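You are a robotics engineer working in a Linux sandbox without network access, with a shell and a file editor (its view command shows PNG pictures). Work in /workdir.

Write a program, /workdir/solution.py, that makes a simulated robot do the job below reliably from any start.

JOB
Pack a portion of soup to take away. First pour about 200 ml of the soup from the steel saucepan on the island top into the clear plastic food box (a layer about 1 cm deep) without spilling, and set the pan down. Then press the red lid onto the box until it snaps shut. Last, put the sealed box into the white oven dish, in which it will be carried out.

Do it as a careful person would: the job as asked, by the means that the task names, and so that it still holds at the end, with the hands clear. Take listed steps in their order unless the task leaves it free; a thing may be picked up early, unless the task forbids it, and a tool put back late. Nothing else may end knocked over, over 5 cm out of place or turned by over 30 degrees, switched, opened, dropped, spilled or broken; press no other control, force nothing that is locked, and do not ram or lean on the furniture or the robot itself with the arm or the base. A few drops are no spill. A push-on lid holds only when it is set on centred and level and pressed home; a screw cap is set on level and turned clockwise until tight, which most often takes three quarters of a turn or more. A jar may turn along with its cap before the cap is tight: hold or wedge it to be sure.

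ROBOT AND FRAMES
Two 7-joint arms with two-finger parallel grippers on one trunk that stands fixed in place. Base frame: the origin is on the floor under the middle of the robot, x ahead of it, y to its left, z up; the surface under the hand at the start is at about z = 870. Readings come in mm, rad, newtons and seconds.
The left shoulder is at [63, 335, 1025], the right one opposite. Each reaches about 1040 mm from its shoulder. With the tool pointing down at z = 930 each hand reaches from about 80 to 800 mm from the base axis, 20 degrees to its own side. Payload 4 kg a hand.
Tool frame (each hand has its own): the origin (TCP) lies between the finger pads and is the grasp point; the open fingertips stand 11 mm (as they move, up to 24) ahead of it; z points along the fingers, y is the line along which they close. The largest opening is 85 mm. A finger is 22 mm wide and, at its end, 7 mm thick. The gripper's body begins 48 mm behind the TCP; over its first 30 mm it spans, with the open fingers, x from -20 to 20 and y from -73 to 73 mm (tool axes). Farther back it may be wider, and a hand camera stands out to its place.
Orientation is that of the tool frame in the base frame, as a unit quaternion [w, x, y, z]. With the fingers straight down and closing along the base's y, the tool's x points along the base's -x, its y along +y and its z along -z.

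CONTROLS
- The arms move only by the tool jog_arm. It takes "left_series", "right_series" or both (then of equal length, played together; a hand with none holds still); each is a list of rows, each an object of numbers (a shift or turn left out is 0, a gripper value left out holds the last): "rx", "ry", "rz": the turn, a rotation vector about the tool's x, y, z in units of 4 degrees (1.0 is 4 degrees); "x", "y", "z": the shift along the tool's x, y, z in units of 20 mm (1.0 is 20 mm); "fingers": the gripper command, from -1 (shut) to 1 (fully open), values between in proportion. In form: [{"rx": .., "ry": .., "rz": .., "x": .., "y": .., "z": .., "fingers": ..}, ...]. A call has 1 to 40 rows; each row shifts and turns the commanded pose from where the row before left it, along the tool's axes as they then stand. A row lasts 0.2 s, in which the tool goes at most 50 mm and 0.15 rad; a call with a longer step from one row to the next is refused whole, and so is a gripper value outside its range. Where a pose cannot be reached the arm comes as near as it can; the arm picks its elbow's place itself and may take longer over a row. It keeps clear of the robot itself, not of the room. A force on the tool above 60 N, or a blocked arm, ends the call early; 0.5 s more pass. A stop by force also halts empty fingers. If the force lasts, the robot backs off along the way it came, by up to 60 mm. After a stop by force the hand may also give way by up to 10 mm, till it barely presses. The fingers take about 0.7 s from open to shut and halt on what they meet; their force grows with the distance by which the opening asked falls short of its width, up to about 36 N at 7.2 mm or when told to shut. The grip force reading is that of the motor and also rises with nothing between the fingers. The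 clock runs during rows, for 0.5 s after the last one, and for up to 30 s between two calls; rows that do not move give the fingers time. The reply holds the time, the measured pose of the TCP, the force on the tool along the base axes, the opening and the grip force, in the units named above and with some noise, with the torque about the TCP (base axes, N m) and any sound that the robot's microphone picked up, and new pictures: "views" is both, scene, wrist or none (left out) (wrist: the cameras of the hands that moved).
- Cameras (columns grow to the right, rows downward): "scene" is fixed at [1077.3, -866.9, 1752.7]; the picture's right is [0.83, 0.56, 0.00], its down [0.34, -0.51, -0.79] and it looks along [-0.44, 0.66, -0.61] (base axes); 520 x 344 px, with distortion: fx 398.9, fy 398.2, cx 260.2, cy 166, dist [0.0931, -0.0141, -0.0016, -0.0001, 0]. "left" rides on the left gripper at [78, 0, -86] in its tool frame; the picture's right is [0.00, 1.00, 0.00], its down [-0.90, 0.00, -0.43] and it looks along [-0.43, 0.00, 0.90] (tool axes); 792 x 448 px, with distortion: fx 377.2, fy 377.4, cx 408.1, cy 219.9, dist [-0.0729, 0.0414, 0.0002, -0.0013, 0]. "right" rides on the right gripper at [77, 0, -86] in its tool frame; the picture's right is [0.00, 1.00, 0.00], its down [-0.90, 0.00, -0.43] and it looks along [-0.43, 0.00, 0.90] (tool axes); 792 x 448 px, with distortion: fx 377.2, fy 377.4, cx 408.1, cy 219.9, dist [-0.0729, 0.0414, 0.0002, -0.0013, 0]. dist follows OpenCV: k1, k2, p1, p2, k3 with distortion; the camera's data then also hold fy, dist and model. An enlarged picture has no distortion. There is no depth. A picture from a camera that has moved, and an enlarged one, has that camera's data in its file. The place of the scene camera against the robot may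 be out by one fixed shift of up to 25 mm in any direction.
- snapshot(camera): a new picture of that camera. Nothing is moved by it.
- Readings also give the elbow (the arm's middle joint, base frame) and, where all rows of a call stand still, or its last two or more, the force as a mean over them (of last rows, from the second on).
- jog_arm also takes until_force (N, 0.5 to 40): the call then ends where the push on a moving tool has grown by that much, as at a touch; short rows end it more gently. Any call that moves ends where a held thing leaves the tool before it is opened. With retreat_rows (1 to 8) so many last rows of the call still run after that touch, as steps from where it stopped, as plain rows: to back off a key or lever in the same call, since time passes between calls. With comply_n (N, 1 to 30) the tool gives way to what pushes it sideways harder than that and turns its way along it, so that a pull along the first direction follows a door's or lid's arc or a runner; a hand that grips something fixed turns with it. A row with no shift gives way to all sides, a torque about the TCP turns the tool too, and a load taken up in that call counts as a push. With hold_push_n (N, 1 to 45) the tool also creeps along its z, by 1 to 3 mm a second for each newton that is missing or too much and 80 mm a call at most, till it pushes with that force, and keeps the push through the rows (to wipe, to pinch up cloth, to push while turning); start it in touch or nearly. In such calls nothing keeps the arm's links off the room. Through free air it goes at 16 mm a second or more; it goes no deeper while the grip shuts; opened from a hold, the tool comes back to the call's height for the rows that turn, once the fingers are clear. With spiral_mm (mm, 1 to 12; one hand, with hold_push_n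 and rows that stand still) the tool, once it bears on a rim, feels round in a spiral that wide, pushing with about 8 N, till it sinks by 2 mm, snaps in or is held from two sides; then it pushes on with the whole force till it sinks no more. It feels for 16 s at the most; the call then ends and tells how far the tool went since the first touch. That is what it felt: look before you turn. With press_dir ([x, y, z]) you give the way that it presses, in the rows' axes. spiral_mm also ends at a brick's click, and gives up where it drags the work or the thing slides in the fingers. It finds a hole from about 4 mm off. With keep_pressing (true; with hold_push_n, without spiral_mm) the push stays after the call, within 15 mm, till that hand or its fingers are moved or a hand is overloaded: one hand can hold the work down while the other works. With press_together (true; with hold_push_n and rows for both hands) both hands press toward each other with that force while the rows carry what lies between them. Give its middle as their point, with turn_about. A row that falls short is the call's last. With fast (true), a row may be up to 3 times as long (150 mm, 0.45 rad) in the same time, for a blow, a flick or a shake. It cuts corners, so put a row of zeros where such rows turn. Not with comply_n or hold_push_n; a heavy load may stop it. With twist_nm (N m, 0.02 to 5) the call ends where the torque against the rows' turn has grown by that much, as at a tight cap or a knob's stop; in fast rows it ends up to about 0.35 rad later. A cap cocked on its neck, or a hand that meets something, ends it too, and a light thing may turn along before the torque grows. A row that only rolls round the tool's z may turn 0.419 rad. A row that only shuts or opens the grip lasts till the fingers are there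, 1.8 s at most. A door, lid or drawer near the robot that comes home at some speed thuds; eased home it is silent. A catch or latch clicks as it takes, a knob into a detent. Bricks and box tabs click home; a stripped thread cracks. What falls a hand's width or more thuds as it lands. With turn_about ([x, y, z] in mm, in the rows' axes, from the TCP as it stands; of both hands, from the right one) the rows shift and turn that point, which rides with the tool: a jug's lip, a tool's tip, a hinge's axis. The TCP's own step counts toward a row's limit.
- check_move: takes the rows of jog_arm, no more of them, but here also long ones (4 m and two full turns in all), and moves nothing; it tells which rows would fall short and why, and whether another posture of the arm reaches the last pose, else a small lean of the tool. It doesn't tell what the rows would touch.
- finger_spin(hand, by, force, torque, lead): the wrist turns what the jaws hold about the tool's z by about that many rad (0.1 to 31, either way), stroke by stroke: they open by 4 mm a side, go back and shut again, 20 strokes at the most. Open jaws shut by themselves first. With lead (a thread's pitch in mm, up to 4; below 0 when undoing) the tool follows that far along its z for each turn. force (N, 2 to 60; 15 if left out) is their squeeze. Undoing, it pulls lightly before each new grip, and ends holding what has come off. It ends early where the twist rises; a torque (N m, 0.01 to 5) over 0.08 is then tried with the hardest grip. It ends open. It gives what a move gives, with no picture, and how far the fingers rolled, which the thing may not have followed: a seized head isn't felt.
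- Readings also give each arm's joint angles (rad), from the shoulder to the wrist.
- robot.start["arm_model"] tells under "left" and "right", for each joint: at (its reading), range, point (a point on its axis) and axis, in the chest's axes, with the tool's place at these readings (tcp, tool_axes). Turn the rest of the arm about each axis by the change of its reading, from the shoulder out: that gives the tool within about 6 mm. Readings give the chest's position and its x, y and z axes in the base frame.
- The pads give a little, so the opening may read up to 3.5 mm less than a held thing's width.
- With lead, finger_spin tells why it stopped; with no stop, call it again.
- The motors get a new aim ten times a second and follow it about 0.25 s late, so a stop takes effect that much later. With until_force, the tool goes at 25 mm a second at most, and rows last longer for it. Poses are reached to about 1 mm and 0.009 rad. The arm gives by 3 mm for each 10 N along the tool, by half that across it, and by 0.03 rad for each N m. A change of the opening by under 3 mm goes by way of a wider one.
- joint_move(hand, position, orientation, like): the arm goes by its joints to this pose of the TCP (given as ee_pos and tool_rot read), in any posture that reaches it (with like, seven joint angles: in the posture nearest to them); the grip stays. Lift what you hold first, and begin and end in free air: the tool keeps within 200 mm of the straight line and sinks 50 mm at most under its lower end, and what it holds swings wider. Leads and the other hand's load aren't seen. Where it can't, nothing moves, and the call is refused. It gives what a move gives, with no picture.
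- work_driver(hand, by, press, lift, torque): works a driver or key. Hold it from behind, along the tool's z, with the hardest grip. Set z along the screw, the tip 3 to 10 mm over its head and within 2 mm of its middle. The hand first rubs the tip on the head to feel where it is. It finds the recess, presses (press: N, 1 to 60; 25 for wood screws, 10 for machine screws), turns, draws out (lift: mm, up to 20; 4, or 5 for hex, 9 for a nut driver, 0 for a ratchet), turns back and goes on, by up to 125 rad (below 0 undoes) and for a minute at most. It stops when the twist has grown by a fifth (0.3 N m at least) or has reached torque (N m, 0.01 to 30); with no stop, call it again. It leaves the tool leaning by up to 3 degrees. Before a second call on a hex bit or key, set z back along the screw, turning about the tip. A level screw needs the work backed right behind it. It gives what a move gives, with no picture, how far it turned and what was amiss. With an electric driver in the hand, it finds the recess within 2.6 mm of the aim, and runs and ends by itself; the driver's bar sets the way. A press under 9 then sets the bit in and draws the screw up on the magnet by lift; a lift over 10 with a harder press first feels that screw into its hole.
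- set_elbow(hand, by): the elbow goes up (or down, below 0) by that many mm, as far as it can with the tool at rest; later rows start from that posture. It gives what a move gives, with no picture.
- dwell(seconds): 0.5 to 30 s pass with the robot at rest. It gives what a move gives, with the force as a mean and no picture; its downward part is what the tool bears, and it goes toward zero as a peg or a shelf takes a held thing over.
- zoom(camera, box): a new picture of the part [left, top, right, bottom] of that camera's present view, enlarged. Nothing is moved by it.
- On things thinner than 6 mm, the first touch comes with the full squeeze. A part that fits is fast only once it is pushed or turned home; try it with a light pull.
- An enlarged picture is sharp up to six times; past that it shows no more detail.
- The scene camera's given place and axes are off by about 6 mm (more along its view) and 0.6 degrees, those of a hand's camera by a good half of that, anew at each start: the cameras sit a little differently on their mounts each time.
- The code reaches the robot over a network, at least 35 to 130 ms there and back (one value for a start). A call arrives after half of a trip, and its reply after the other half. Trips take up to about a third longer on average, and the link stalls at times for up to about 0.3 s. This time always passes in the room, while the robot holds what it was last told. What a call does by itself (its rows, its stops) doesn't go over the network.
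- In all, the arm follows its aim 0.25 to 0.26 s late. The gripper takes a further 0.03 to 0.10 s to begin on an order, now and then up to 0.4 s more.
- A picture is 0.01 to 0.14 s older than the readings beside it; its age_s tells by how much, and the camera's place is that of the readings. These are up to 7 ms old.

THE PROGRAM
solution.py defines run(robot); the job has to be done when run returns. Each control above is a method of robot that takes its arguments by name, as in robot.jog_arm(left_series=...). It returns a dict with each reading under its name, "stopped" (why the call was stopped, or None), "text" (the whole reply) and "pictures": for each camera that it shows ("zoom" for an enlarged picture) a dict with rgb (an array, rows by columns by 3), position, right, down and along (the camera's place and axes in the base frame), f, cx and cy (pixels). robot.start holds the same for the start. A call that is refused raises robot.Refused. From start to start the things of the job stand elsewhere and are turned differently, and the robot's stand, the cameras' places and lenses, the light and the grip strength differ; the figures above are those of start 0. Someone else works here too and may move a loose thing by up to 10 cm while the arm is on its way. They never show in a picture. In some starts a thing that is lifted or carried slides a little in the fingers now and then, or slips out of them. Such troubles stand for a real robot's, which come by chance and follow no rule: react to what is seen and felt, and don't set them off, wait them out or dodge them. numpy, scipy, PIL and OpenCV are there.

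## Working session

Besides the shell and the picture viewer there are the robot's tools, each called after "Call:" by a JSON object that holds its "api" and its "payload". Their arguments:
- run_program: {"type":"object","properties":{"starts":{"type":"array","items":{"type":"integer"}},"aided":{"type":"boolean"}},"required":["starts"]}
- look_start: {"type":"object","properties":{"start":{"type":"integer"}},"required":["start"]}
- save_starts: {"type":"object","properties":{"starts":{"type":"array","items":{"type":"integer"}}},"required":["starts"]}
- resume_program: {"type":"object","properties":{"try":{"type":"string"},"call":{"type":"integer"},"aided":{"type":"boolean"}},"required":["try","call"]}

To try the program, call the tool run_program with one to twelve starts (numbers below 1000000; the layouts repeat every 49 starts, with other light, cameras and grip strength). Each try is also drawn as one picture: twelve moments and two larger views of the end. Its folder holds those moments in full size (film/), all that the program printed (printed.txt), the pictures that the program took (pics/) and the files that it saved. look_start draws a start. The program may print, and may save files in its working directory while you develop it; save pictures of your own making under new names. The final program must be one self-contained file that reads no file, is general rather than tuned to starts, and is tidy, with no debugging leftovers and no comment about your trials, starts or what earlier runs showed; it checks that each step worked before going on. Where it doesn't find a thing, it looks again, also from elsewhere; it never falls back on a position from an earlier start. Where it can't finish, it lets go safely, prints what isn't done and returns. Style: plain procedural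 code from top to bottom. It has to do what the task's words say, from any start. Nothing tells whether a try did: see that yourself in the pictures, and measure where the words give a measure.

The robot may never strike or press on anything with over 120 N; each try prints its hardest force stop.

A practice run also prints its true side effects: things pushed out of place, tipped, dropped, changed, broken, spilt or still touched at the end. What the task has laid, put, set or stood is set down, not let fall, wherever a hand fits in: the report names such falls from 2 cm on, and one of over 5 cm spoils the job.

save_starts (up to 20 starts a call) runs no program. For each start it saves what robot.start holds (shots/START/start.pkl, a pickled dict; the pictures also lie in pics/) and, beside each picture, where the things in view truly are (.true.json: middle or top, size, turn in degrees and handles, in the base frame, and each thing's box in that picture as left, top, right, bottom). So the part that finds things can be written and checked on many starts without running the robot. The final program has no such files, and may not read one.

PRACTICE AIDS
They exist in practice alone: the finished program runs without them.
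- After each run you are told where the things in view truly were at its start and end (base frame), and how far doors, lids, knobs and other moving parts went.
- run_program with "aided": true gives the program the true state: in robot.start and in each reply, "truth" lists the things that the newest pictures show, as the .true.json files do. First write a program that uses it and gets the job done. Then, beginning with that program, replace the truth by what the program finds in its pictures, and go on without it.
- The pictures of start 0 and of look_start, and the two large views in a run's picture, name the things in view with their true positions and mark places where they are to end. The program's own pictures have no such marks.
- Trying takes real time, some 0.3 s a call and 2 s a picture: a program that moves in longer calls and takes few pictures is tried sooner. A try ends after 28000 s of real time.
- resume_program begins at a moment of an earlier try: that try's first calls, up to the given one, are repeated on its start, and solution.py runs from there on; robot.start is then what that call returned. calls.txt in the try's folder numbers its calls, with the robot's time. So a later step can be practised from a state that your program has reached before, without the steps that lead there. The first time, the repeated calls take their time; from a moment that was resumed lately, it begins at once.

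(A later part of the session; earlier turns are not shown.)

```bash
cd /workdir && ls && cat build.sh && wc -l src/* && cat src/core.py src/see0.py src/aid0.py
```

```text
__pycache__
build.sh
build0.sh
e1.py
e10.py
e11.py
e12.py
e13.py
e14.py
e2.py
e3.py
e4.py
e5.py
e6.py
e7.py
e8.py
e9.py
kin0.py
last.sh
lib0.py
mont.py
pics
plantest.py
runs
shots
solution.py
src
start0
tab.py
view
vt.py
#!/bin/bash
cd /workdir; f=""; for n in "$@"; do f="$f src/$n.py"; done; cat $f > solution.py; python3 -m py_compile solution.py
   38 src/aid0.py
  239 src/core.py
  399 src/job.py
   17 src/see0.py
   11 src/t1.py
  704 total
"""Pours a portion of soup into the food box, snaps the lid on and puts the box into the oven dish.

Lengths are in mm, forces in N and turns in degrees, but joint angles in rad. A pose is a 4x4
matrix. The pose of a thing lies in the middle of its underside, with x along its long side;
the pan's x points from the handle to the lip.
"""
import cv2
import numpy as np
from scipy.optimize import least_squares
from scipy.spatial.transform import Rotation

TABLE = 870.0
HANDS = ("left", "right")
OTHER = {"left": "right", "right": "left"}
UP = np.array([0.0, 0.0, 1.0])
DOWN = np.diag([-1.0, 1.0, -1.0, 1.0])    # fingers straight down, closing along y
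NOW = {}                                  # the latest readings
inv = np.linalg.inv
norm = np.linalg.norm


# ---------------------------------------------------------------- poses

def shift(x=0.0, y=0.0, z=0.0):
    pose = np.eye(4)
    pose[:3, 3] = x, y, z
    return pose


def turn(x=0.0, y=0.0, z=0.0):
    pose = np.eye(4)
    pose[:3, :3] = Rotation.from_rotvec(np.radians([x, y, z])).as_matrix()
    return pose


def standing(x, y, yaw, height=0.0):
    return shift(x, y, TABLE + height) @ turn(z=yaw)


def bearing(vector):
    return np.degrees(np.arctan2(vector[1], vector[0]))


def yaw_of(pose):
    return bearing(pose[:3, 0])


def wrap(angle, period=360.0):
    return (angle + period / 2) % period - period / 2


def place(pose, points):
    return np.asarray(points, float) @ pose[:3, :3].T + pose[:3, 3]


def rotation_between(a, b):
    return Rotation.from_matrix(a[:3, :3].T @ b[:3, :3]).as_rotvec(degrees=True)


def distance(a, b):
    return norm(a[:3, 3] - b[:3, 3])


def alike(a, b, length, angle):
    return distance(a, b) < length and norm(rotation_between(a, b)) < angle


def glide(a, b, steps):
    """Evenly spaced poses that lead from a (left out) to b."""
    way, rotation = b[:3, 3] - a[:3, 3], rotation_between(a, b)
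    return [shift(*way * k / steps) @ a @ turn(*rotation * k / steps) for k in range(1, steps + 1)]


# ---------------------------------------------------------------- reach

def shoulder(hand):
    return np.add(NOW["arm_model"][hand]["point"][1], NOW["chest position"])


def forward(hand, joints):
    """Tool position and axes, and the joints' points and axes, for rows of joint angles."""
    model = NOW["arm_model"][hand]
    axes = np.tile(np.eye(3), (len(joints), 1, 1))
    origin = np.tile(NOW["chest position"], (len(joints), 1))
    points, hinges = [], []
    for axis, point, angle in zip(model["axis"], np.array(model["point"]), (joints - model["at"]).T):
        axis = np.array(axis) / norm(axis)
        points.append(axes @ point + origin)
        hinges.append(axes @ axis)
        cross, angle = np.cross(np.eye(3), axis), angle[:, None, None]
        axes = axes @ (np.eye(3) + np.sin(angle) * cross + (1 - np.cos(angle)) * (cross @ cross))
        origin = points[-1] - axes @ point
    return (axes @ model["tcp"] + origin, axes @ np.transpose(model["tool_axes"]),
            np.stack(points, 1), np.stack(hinges, 1))


def inverse(hand, poses, joints, rounds):
    """Joint angles for the poses, and how much ease is left in each posture (below 0: out of reach)."""
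    low, high = np.transpose(NOW["arm_model"][hand]["range"])
    for k in range(rounds):
        tool, axes, points, hinges = forward(hand, joints)
        twist = Rotation.from_matrix(poses[:, :3, :3] @ axes.transpose(0, 2, 1)).as_rotvec()
        error = np.hstack([(poses[:, :3, 3] - tool) / 300, twist])[..., None]
        effect = np.concatenate([np.cross(hinges, tool[:, None] - points) / 300, hinges], 2)
        jacobian = effect.transpose(0, 2, 1)
        margin = np.minimum(joints - low, high - joints)
        relax = 0.15 * np.sign((low + high) / 2 - joints) * np.clip(0.6 - margin, 0, 1) * (k < rounds - 5)
        step = relax + (effect @ np.linalg.solve(jacobian @ effect + 0.002 * np.eye(6),
                                                 error - jacobian @ relax[..., None]))[..., 0]
        joints = np.clip(joints + step / np.maximum(1, 2 * np.abs(step).max(1, keepdims=True)), low, high)
    elbow, wrist = points[:, 3], points[:, 5]
    post = (shoulder("left") + shoulder("right"))[:2] / 2
    room = np.min([elbow[:, 2] - TABLE - 150, wrist[:, 2] - TABLE - 110, norm(elbow[:, :2] - post, axis=1) - 130,
                   norm(wrist[:, :2] - post, axis=1) - 170, norm(tool[:, :2] - post, axis=1) - 190], axis=0)
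    ease = np.minimum(margin.min(1), room / 100)
    return joints, np.where(norm(error[..., 0], axis=1) < 0.01, ease, -1.0)


def rate_paths(hand, paths, joints=None):
    """A score for each path of tool poses, and the posture to begin it in. Below 0 it cannot be followed.

    With joints given, the paths are followed from that posture.
    """
    paths, present = np.array(paths), np.array(NOW[hand + "_joint angles"])
    if joints is None:
        seeds = np.array([[0, 0.4, 0, 1.5, roll, bend, spin] for spin in (-2, 0, 2)
                          for roll, bend in ((0, 1.2), (0, -0.8), (1.5, 1.0), (-1.5, 1.0))])
        seeds = np.tile(np.vstack([seeds, present]), (len(paths), 1, 1))
        tool = forward(hand, seeds[0, :1])[0][0]
        wrists = paths[:, 0, :3, 3] - 300 * paths[:, 0, :3, 2] - shoulder(hand)
        seeds[:, :-1, 0] = np.radians(wrap(bearing(tool - shoulder(hand)) - bearing(wrists.T)))[:, None]
    else:
        seeds = np.tile(joints, (len(paths), 1, 1))
    chains = np.repeat(paths, seeds.shape[1], axis=0)
    first, ease = inverse(hand, chains[:, 0], seeds.reshape(-1, 7), 30)
    joints = first.copy()
    for k in range(1, paths.shape[1]):
        alive = ease > 0
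        if alive.any():
            joints[alive], left = inverse(hand, chains[alive, k], joints[alive], 12)
            ease[alive] = np.minimum(ease[alive], left)
    score = np.where(ease > 0.08, 1 + 2 * np.minimum(ease, 0.4) - 0.025 * np.abs(first - present).sum(1), -np.inf)
    score, first = score.reshape(len(paths), -1), first.reshape(len(paths), -1, 7)
    return score.max(1), first[np.arange(len(paths)), score.argmax(1)]


def best_path(hands, paths, costs, joints=None):
    """The hand, number and first posture of the best path, or None where none can be followed."""
    best, top = None, -np.inf
    for hand in hands:
        scores, postures = rate_paths(hand, paths, joints)
        scores = scores - np.asarray(costs)
        if scores.max() > top:
            best, top = (hand, int(scores.argmax()), postures[scores.argmax()]), scores.max()
    return best


# ---------------------------------------------------------------- motion

def note(reply):
    NOW.update(reply)
    return reply


def tool_pose(hand):
    w, x, y, z = NOW[hand + "_tool_rot"]
    pose = shift(*NOW[hand + "_ee_pos"])
    pose[:3, :3] = Rotation.from_quat([x, y, z, w]).as_matrix()
    return pose


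def opening(hand):
    return NOW[hand + "_gripper_width"]


def rows_along(start, poses, step, angle):
    rows = []
    for goal in poses:
        steps = int(max(distance(start, goal) / step, norm(rotation_between(start, goal)) / angle)) + 1
        for pose in glide(start, goal, steps):
            values = [*(inv(start) @ pose)[:3, 3] / 20, *rotation_between(start, pose) / 4]
            rows.append(dict(zip(("x", "y", "z", "rx", "ry", "rz"), map(float, values))))
            start = pose
    return rows


def move(robot, hand, poses, step=35.0, angle=6.0, start=None, rest=1, **options):
    """Moves the tool through the poses, by at most step and angle a row. True if nothing stopped it."""
    rows = rows_along(tool_pose(hand) if start is None else start, poses, step, angle) + [{}] * rest
    for first in range(0, len(rows), 40):
        if note(robot.jog_arm(**{hand + "_series": rows[first:first + 40]}, **options))["stopped"]:
            return False
    return True


def rise(robot, hand, height):
    """Takes the tool straight up to that height over the table, if it is lower."""
    pose = tool_pose(hand)
    if pose[2, 3] < TABLE + height - 5:
        move(robot, hand, [shift(z=TABLE + height - pose[2, 3]) @ pose], rest=0)


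def touch_down(robot, hand, depth, force):
    """Lowers the tool till the push on it has grown by that force. True if it did."""
    goal = shift(z=-depth) @ tool_pose(hand)
    return not move(robot, hand, [goal], step=2.0, rest=0, until_force=float(force))


def set_fingers(robot, hand, width):
    note(robot.jog_arm(**{hand + "_series": [{"fingers": width / 42.5 - 1}]}))
    return opening(hand)


def load(robot, hand, seconds):
    """The weight that the hand bears."""
    return -note(robot.dwell(seconds=seconds))[hand + "_mean force"][2]


def swing(robot, hand, pose, joints=None):
    """Takes an empty hand through free air to a pose high over the table. True if it got there."""
    rise(robot, hand, 200)
    if joints is None:
        found = best_path([hand], [[pose]], [0])
        if found is None:
            return False
        joints = found[2]
    x, y, z, w = Rotation.from_matrix(pose[:3, :3]).as_quat().tolist()
    try:
        note(robot.joint_move(hand=hand, position=pose[:3, 3].tolist(), orientation=[w, x, y, z], like=joints.tolist()))
    except robot.Refused:
        return False
    return alike(tool_pose(hand), pose, 15, 5)


def park(robot, hand):
    """Puts a hand aside, where it hides nothing and is out of the other's way."""
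    x, y, _ = shoulder(hand)
    pose = shift(x + 200, y + np.sign(y) * 260, TABLE + 330) @ turn(z=180) @ DOWN
    return alike(tool_pose(hand), pose, 30, 10) or swing(robot, hand, pose)

PAN_RADIUS, PAN_HEIGHT = 89.0, 97.0
LID_SIZE = (185.0, 165.0)
LID_PANEL = 13.2
LID_SEAT = 52.0
DISH_FLOOR = 5.0
POUR_CLEARANCE = 80.0
CARRY_TILT = 12.0
WEIGH_TILT = 24.0
PORTION = 2.06
BOX_CARRY = 85.0
def camera_pose(picture):
    pose = shift(*picture["position"])
    pose[:3, :3] = np.column_stack([picture["right"], picture["down"], picture["along"]])
    return pose
def PITCH(): return 51
def LEANFIX(lean): return 1

import pickle
LOG=[]
np.set_printoptions(precision=1, suppress=True, linewidth=200)
def DBG(s): print(f"{NOW['time']:.0f}s",s)
TN={'pan':'saucepan','box':'food box','lid':'lid','dish':'oven dish','sealed box':'lid'}
TRUTH={}
def grab(robot,camera,tag,guess=None):
    r=robot.snapshot(camera=camera)
    for t in r.get('truth') or []: TRUTH[t['name']]=t
    LOG.append(dict(tag=tag,camera=camera,pic=r['pictures'][camera],truth=dict(TRUTH),seen=[t['name'] for t in r.get('truth') or []],guess=guess,now={k:v for k,v in NOW.items() if k not in('pictures','truth','text')}))
    pickle.dump(LOG[-1],open(f'log{len(LOG):03d}.pkl','wb'))
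def true_pose(name,near=None):
    t=TRUTH[TN[name]]; c=np.array(t['centre'])
    if name=='pan':
        v=np.array(t['handles'][0])-c; u=v[:2]/norm(v[:2]); yaw=bearing(-u)
        if t['tilt']<1: yaw=t['yaw']+180; tilt=0
        else: tilt=np.degrees(np.arctan2(v[2],norm(v[:2])))-18.2
        return shift(*c)@turn(z=yaw)@turn(y=tilt)@shift(83,0,-48.5)
    yaw=t['yaw']+180
    if near is not None: yaw=yaw_of(near)+wrap(yaw-yaw_of(near),180)
    if name in('lid','sealed box'):
        tilt=turn(y=-3.7 if abs(wrap(yaw-t['yaw']))>90 else 3.7) if c[2]<890 and t['tilt']>2 else np.eye(4)
        return shift(*c)@turn(z=yaw)@tilt@shift(z=-8.5)
    return standing(c[0],c[1],yaw)
def search(robot,name):
    grab(robot,'scene','search '+name)
    yield 'scene',true_pose(name)
def measure(robot,camera,name,guess):
    grab(robot,camera,'measure '+name,guess)
    if name=='sealed box': DBG(f"   sealed box tilt {TRUTH['lid']['tilt']} off {true_pose(name,guess)[:3,3]-guess[:3,3]}")
    return true_pose(name,guess)
def pan_in_hand(robot,hand,hold):
    grab(robot,hand,'hold',hold)
    h=inv(tool_pose(hand))@true_pose('pan')
    a=np.degrees(np.arctan2(h[0,0],h[2,0]))
    if abs(a-NOW.get('rel',0))>1.2: DBG(f"   rel pitch {a:.1f} w {opening(hand)} g {NOW[hand+'_finger_force']}"); NOW['rel']=a
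    return h
```

```bash
cd /workdir && cat src/job.py src/t1.py
```

```text
# ---------------------------------------------------------------- looking about

def by_nearness(pose):
    return sorted(HANDS, key=lambda hand: norm(shoulder(hand) - pose[:3, 3]))


def take_view(robot, hand, thing, azimuths, elevations, reach):
    """Aims a hand's camera at a thing. Azimuths and elevations are listed from best to worst."""
    target = shift(*thing[:2, 3], TABLE + 50)
    poses, costs = [], []
    for i, azimuth in enumerate(azimuths):
        for j, elevation in enumerate(elevations):
            for roll in (-90, 90):
                camera = target @ turn(z=azimuth) @ turn(y=90 - elevation) @ shift(z=reach) @ turn(x=180) @ turn(z=roll)
                poses.append([camera @ inv(NOW["mounts"][hand])])
                costs.append(0.04 * i + 0.2 * j)
    scores, postures = rate_paths(hand, poses)
    for k in np.argsort(np.array(costs) - scores)[:5]:
        if scores[k] > 0 and swing(robot, hand, poses[k][0], postures[k]):
            return True
    return False


def view_from_above(robot, hand, thing):
    inward = bearing(shoulder(hand) - thing[:3, 3])
    return take_view(robot, hand, thing, inward + np.array([0, 30, -30, 60, -60, 90, -90]), (80, 65, 50), 400)


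def view_from_side(robot, hand, thing, azimuth):
    return take_view(robot, hand, thing, azimuth + np.array([0, 25, -25, 50, -50, 75, -75, 100, -100]), (45, 55), 460)


def find(robot, name):
    """The pose of a thing: picked out in a wide view, then measured from close above."""
    for hand in HANDS:
        park(robot, hand)
    for camera, guess in search(robot, name):
        hand = by_nearness(guess)[0]
        if view_from_above(robot, hand, guess):
            pose = measure(robot, hand, name, guess)
            if pose is not None:
                return pose
    raise RuntimeError(f"the {name} was not found")


def close_in(robot, hand, name, pose, grasp, heights, joints):
    """Brings the hand down over its grasp on a thing, looking at each height. None if the thing has gone."""
    if not swing(robot, hand, shift(z=heights[0]) @ pose @ grasp, joints):
        return None
    for height in heights:
        if not move(robot, hand, [shift(z=height) @ pose @ grasp]):
            return None
        seen = measure(robot, hand, name, pose)
        if seen is None or not alike(seen, pose, 25, 12):
            return None
        pose = seen
    return pose


# ---------------------------------------------------------------- pouring

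def pan_grasp():
    """The hand slants down over the handle, so that the back of the hand bears on the handle's tail."""
    pitch = PITCH()
    height = 92 - 80 * np.sin(np.radians(pitch)) + 55 * np.cos(np.radians(pitch))
    return shift(-118, 0, height) @ turn(y=pitch - 90) @ turn(z=180) @ DOWN


def tipped(spot, heading, tilt, clearance):
    """The pan tipped forward, with its lip over a spot and its lowest edge that high over the table."""
    height = clearance + PAN_HEIGHT * np.cos(np.radians(tilt))
    return standing(*spot, heading, height) @ turn(y=tilt) @ shift(-PAN_RADIUS, 0, -PAN_HEIGHT)


def lip_of(pan):
    return place(pan, [PAN_RADIUS, 0, PAN_HEIGHT])[:2]


def over_box(box, heading, tilt, short=15):
    return tipped(place(standing(*box[:2, 3], heading), [-short, 0, 0])[:2], heading, tilt, POUR_CLEARANCE)


def pour_route(pan, box, heading):
    """Poses of the pan from its place to its steepest tilt over the box."""
    raised = tipped(lip_of(pan), yaw_of(pan), CARRY_TILT, POUR_CLEARANCE)
    return [pan, raised, *glide(raised, over_box(box, heading, CARRY_TILT), 4),
            over_box(box, heading, 35), over_box(box, heading, 51)]


def plan_pour(pan, box):
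    """The hand, how far the pan must first be turned on the table, the heading to pour in and the posture."""
    for twists in ([0], np.arange(-160, 161, 20)):
        options, paths, costs = [], [], []
        for twist in twists:
            turned = pan @ turn(z=twist)
            for heading in yaw_of(turned) + np.arange(-140, 141, 20):
                route = [shift(z=130) @ turned] + pour_route(turned, box, heading)
                options.append((twist, heading))
                paths.append([pose @ pan_grasp() for pose in route])
                sideways = abs(wrap(heading - bearing(box[:3, 3] - pan[:3, 3])))
                costs.append(abs(twist) / 500 + abs(wrap(heading - yaw_of(turned))) / 700 + sideways / 500)
        for hand in by_nearness(pan):
            scores, postures = rate_paths(hand, paths)
            best = int(np.argmax(scores - costs))
            if scores[best] > (1.2 if len(twists) == 1 else 0):
                return hand, *options[best], postures[best]
    raise RuntimeError("the pan cannot be brought to the box")


def turn_pan(robot, hand, pan, twist):
    """Pinches the pan's rim and turns the pan where it stands."""
    grasps = [turn(z=angle) @ shift(PAN_RADIUS - 2, 0, PAN_HEIGHT) @ turn(z=side) @ DOWN
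              for angle in range(-120, 121, 30) for side in (-90, 90)]
    paths = [[shift(z=130) @ pan @ grasp] + [pan @ turn(z=twist * k / 5) @ grasp for k in range(6)] for grasp in grasps]
    found = best_path([hand], paths, np.zeros(len(paths)))
    if found is None:
        raise RuntimeError("the pan cannot be turned")
    grasp = grasps[found[1]]
    set_fingers(robot, hand, 45)
    pan = close_in(robot, hand, "pan", pan, grasp, (130,), found[2])
    if pan is None:
        return
    if move(robot, hand, [shift(z=30) @ pan @ grasp], until_force=10.0) and not touch_down(robot, hand, 30, 4):
        if set_fingers(robot, hand, 0) > 0.3:
            start = tool_pose(hand)
            axis = shift(*pan[:3, 3])
            steps = int(abs(twist) / 4) + 1
            move(robot, hand, [axis @ turn(z=twist * k / steps) @ inv(axis) @ start for k in range(1, steps + 1)])
    set_fingers(robot, hand, 45)
    rise(robot, hand, 200)


def holds_pan(hand):
    return opening(hand) > 8 and NOW[hand + "_contact_force"][2] < -3


def carry_pan(robot, hand, hold, poses, step=15.0):
    """Moves the pan through the poses and returns how it then lies in the hand, or None if it has left it."""
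    move(robot, hand, [pose @ inv(hold) for pose in poses], step=step, angle=2.5, rest=2)
    return pan_in_hand(robot, hand, hold) if holds_pan(hand) else None


def lift_pan(robot, hand, pan):
    """Grips the handle and lifts. Returns how the pan lies in the hand, or None."""
    grasp = pan @ pan_grasp()
    move(robot, hand, [shift(z=14) @ grasp], step=20)
    if not touch_down(robot, hand, 30, 2) or tool_pose(hand)[2, 3] > grasp[2, 3] + 9:
        return None
    if not 12 < set_fingers(robot, hand, 0) < 32:
        return None
    hold = pan_in_hand(robot, hand, inv(tool_pose(hand)) @ pan)
    return hold is not None and carry_pan(robot, hand, hold, [tipped(lip_of(pan), yaw_of(pan), 4, 50)], step=6)


def set_pan_down(robot, hand, hold, home):
    """Brings the pan back to its place, stands it on the table and lets go."""
    above = tipped(lip_of(home), yaw_of(home), CARRY_TILT, POUR_CLEARANCE)
    for poses in (glide(tool_pose(hand) @ hold, above, 8), [tipped(lip_of(home), yaw_of(home), 1, 25)]):
        hold = carry_pan(robot, hand, hold, poses)
        if hold is None:
            break
    else:
        touch_down(robot, hand, 60, load(robot, hand, 1) - 1.5)
    set_fingers(robot, hand, 55)
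    rise(robot, hand, 220)


def dose(robot, hand, hold, box, heading, record):
    """Tips the pan over the box till it has lost the portion's weight. Returns how it then lies in the hand."""
    record.setdefault("full", load(robot, hand, 8))
    tilt = 32.0
    for _ in range(5):
        record["poured"] = record["full"] - load(robot, hand, 6)
        if record["poured"] > PORTION - 0.2:
            break
        poured = record["poured"]
        while poured < PORTION - 0.12 and tilt < 62:
            move(robot, hand, [over_box(box, heading, tilt) @ inv(hold)], angle=2.5, rest=6)
            weight, before = -NOW.get(hand + "_mean force", NOW[hand + "_contact_force"])[2], hold
            hold = pan_in_hand(robot, hand, hold) if holds_pan(hand) else None
            if hold is None:
                return None
            poured = record["full"] - weight
            DBG(f"tilt {tilt:.1f} poured {poured:.2f} t {NOW['time']:.1f}")
            if not alike(hold, before, 8, 2):
                break
            tilt += np.clip(PORTION - poured - 0.3, 0.2, 1.5)
        hold = carry_pan(robot, hand, hold, glide(tool_pose(hand) @ hold, over_box(box, heading, WEIGH_TILT), 6))
        if hold is None:
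            return None
        tilt -= 3
    return hold


def pour_soup(robot):
    record = {"poured": 0.0}
    for _ in range(8):
        box, pan = find(robot, "box"), find(robot, "pan")
        hand, twist, heading, joints = plan_pour(pan, box)
        DBG(f"plan {hand} twist {twist} heading {heading:.0f} pan yaw {yaw_of(pan):.0f} {joints.round(2)}")
        helper = OTHER[hand]
        if twist:
            turn_pan(robot, hand, pan, twist)
            continue
        if not view_from_side(robot, helper, box, heading):
            raise RuntimeError("the box cannot be watched")
        set_fingers(robot, hand, 60)
        pan = close_in(robot, hand, "pan", pan, pan_grasp(), (130, 50), joints)
        if pan is None:
            continue
        hold = lift_pan(robot, hand, pan)
        if hold is None or hold is False:
            set_fingers(robot, hand, 60)
            continue
        hold = carry_pan(robot, hand, hold, pour_route(pan, box, heading)[1:6])
        for _ in range(4):
            seen = None if hold is None else measure(robot, helper, "box", box)
            if seen is None:
                break
            box = seen
            if alike(tool_pose(hand) @ hold, over_box(box, heading, WEIGH_TILT), 10, 3):
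                hold = dose(robot, hand, hold, box, heading, record)
                DBG(f"dosed {record}")
                break
            hold = carry_pan(robot, hand, hold, [over_box(box, heading, WEIGH_TILT)])
        if hold is None:
            set_fingers(robot, hand, 60)
        else:
            set_pan_down(robot, hand, hold, pan)
        if record["poured"] > PORTION - 0.2:
            return
    raise RuntimeError("the portion could not be poured")


# ---------------------------------------------------------------- the lid

def ridge_grasp(side, flip, lean=0.0):
    """A pinch on the middle of the lid's ridge. Side 0 and 180 are the long sides; the hand leans along the ridge."""
    half = LID_SIZE[1] / 2 if side % 180 == 0 else LID_SIZE[0] / 2
    ahead = 22 * np.cos(np.radians(lean)) + 9 * abs(np.sin(np.radians(lean)))
    lowest = 9 * np.sign(lean) * np.cos(np.radians(lean)) - 22 * np.sin(np.radians(lean))
    return (turn(z=side) @ shift(0, half - 6.3, LID_PANEL) @ turn(z=flip)
            @ shift(-lowest * LEANFIX(lean), 0, ahead + 1.5) @ turn(y=lean) @ DOWN)


def pinch_ridge(robot, hand, grasp):
    if not move(robot, hand, [shift(z=9) @ grasp], step=20) or not touch_down(robot, hand, 16, 1.5):
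        return False
    return 9 < set_fingers(robot, hand, 0) < 15


def hooked(seat, side, out, tilt, up=1.0):
    """The lid over its seat with one corner low, on the side away from the hand, and drawn out past the box."""
    corner = shift(*np.array([82, -72, 8]) * ([1, 1, 1] if side == 0 else [-1, -1, 1]))
    sign = 1 if side == 0 else -1
    return seat @ shift(sign * out, -sign * out, up) @ corner @ turn(sign * tilt, sign * tilt) @ inv(corner)


def put_lid_on(robot):
    box, lid = find(robot, "box"), find(robot, "lid")
    options, paths, costs = [], [], []
    for side in (0, 180):
        for flip in (0, 180):
            for half_turn in (0, 180):
                for lean in (0, 20, -20):
                    seat, grasp = box @ shift(z=LID_SEAT) @ turn(z=half_turn), ridge_grasp(side, flip, lean)
                    route = [shift(z=150) @ lid, lid, *glide(shift(z=100) @ lid, shift(z=60) @ seat, 4), seat]
                    options.append((side, half_turn, grasp))
                    paths.append([pose @ grasp for pose in route])
                    costs.append(abs(lean) / 40 + abs(wrap(yaw_of(seat) - yaw_of(lid))) / 900)
    found = best_path(by_nearness(lid)[:1], paths, costs)
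    if found is None:
        raise RuntimeError("the lid cannot be brought to the box")
    hand, (side, half_turn, grasp) = found[0], options[found[1]]
    DBG(f"lid plan {hand} {side} {half_turn} {found[1]}")
    helper = OTHER[hand]
    seat = box @ shift(z=LID_SEAT) @ turn(z=half_turn)
    view_from_side(robot, helper, box, bearing(shoulder(helper) - box[:3, 3]))
    set_fingers(robot, hand, 34)
    lid = close_in(robot, hand, "lid", lid, grasp, (150, 70), found[2])
    if lid is None or not pinch_ridge(robot, hand, lid @ grasp):
        return False
    raised = standing(*lid[:2, 3], yaw_of(lid), 95)
    move(robot, hand, [pose @ grasp for pose in [raised, *glide(raised, shift(z=70) @ seat, 6)]], step=20, angle=5)
    if opening(hand) < 8:
        return False
    box = measure(robot, helper, "box", box)
    seat = box @ shift(z=LID_SEAT) @ turn(z=half_turn)
    move(robot, hand, [hooked(seat, side, 7, 4.5, 18) @ grasp], step=15, rest=3)
    measure(robot, helper, "lid", tool_pose(hand) @ inv(grasp))
    route = [hooked(seat, side, 7, 4.5), hooked(seat, side, -7, 4.5),
             *[hooked(seat, side, -7 - k, 4.5 - 0.75 * k) for k in range(1, 7)]]
    move(robot, hand, [pose @ grasp for pose in route], step=3)
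    touch_down(robot, hand, 8, 2.5)
    lid = tool_pose(hand) @ inv(grasp)
    DBG(f"lid height {lid[2, 3] - TABLE:.1f}")
    set_fingers(robot, hand, 34)
    rise(robot, hand, 125)
    return press_lid(robot, hand, lid)


def press_lid(robot, hand, lid):
    """Presses the middle of the lid with shut fingers. True if it snapped home."""
    set_fingers(robot, hand, 0)
    pose = tool_pose(hand)
    pose[:3, 3] = place(lid, [0, 0, LID_PANEL + 8]) - 24 * pose[:3, 2]
    move(robot, hand, [shift(z=20) @ pose, pose])
    touch_down(robot, hand, 16, 2)
    DBG(f"press from {tool_pose(hand)[2, 3]:.1f}")
    snapped = False
    for _ in range(8):
        reply = note(robot.jog_arm(**{hand + "_series": rows_along(pose, [shift(z=-2.9) @ pose], 3, 1) + [{}]}))
        snapped = "snap" in reply["text"]
        if snapped or reply[hand + "_contact_force"][2] > 35:
            break
    DBG(f"pressed to {tool_pose(hand)[2, 3]:.1f} snapped {snapped} F {reply[hand + '_contact_force']}")
    rise(robot, hand, 200)
    return snapped


def seal_box(robot):
    for _ in range(5):
        if put_lid_on(robot):
            return
    raise RuntimeError("the lid did not snap shut")


# ---------------------------------------------------------------- into the dish

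def box_route(lid, goal):
    raised = shift(z=BOX_CARRY) @ lid
    return [raised, *glide(raised, shift(z=raised[2, 3] - goal[2, 3]) @ goal, 4), goal]


def put_box_in_dish(robot):
    lid, dish = find(robot, "sealed box"), find(robot, "dish")
    for leans in ([0], [15, -15, 30, -30], [40, -40, 50, -50, 60, -60]):
        options, paths, costs = [], [], []
        for lean in leans:
            for side in (0, 180):
                for flip in (0, 180):
                    for quarter in (0, 90, 180, 270):
                        for along in (-30, 0, 30):
                            grasp = ridge_grasp(side, flip, lean)
                            inside = shift(along, 0, DISH_FLOOR + LID_SEAT) @ turn(z=quarter)
                            options.append((grasp, inside, lean))
                            paths.append([pose @ grasp for pose in [shift(z=130) @ lid, lid, *box_route(lid, dish @ inside)]])
                            costs.append(abs(lean) / 60 + abs(along) / 200 + (quarter % 180) / 900
                                         + abs(wrap(yaw_of(dish @ inside) - yaw_of(lid))) / 900)
        found = best_path(HANDS, paths, costs)
        if found is not None:
            break
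    else:
        raise RuntimeError("the dish is out of reach")
    hand, (grasp, inside, lean) = found[0], options[found[1]]
    DBG(f"box plan {hand} lean {lean} {inside[0, 3]} {yaw_of(inside):.0f}")
    park(robot, OTHER[hand])
    set_fingers(robot, hand, 34)
    lid = close_in(robot, hand, "sealed box", lid, grasp, (130, 60), found[2])
    if lid is None or not pinch_ridge(robot, hand, lid @ grasp):
        return False
    route = box_route(lid, dish @ inside)
    move(robot, hand, [route[0] @ grasp], step=8)
    DBG(f"box load {load(robot, hand, 2):.2f} {NOW[hand + '_torque']}")
    measure(robot, hand, "sealed box", route[0])
    move(robot, hand, [pose @ grasp for pose in route[1:-1]], step=15, angle=3)
    if opening(hand) < 8:
        return False
    measure(robot, "scene", "sealed box", route[-2])
    measure(robot, "scene", "dish", dish)
    move(robot, hand, [shift(z=20) @ route[-1] @ grasp], step=10)
    touch_down(robot, hand, 35, 3.5)
    DBG(f"box down at {(tool_pose(hand) @ inv(grasp))[2, 3] - TABLE - LID_SEAT:.1f}")
    set_fingers(robot, hand, 30)
    rise(robot, hand, 200)
    return True


def pack_box(robot):
    for _ in range(5):
        if put_box_in_dish(robot):
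            return
    raise RuntimeError("the box could not be put into the dish")


def run(robot):
    note(robot.start)
    NOW["mounts"] = {hand: inv(tool_pose(hand)) @ camera_pose(robot.start["pictures"][hand]) for hand in HANDS}
    steps = [(pour_soup, "pouring the soup"), (seal_box, "sealing the box"), (pack_box, "putting the box into the dish")]
    for number, (step, _) in enumerate(steps):
        try:
            step(robot)
        except (RuntimeError, robot.Refused) as trouble:
            print(f"Not done: {', '.join(name for _, name in steps[number:])} ({trouble}).")
            break
    for hand in HANDS:
        park(robot, hand)
def run(robot):
    note(robot.start); NOW["arm_model"]=pickle.load(open('/workdir/shots/0/start.pkl','rb'))['arm_model']
    h='left'; NOW.update(pickle.load(open('/workdir/runs/029_start2/log004.pkl','rb'))['now'])
    def st(tag):
        grab(robot,h,tag); t=TRUTH['food box']
        print(f"{tag} p{NOW[h+'_ee_pos']} w{opening(h)} F{NOW[h+'_contact_force']} M{NOW[h+'_torque']} t{t['tilt']} z{t['foot_top_z'][0]-870:.0f} {np.subtract(TRUTH['lid']['centre'],t['centre'])} {NOW.pop('heard',None)} {str(NOW['stopped'])[:40]}")
    st('start'); hold=inv(true_pose('lid',standing(0,0,0)))@tool_pose(h); goal=standing(480,-110,-80,52)
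    for p in glide(tool_pose(h),shift(z=30)@goal@hold,6)+[shift(z=10)@goal@hold]:
        move(robot,h,[p],step=15); st('carry')
    touch_down(robot,h,20,3.2); st('touch'); set_fingers(robot,h,34); st('open')
    for k in range(4): move(robot,h,[tool_pose(h)@shift(z=-9)],step=6); st('out')
```

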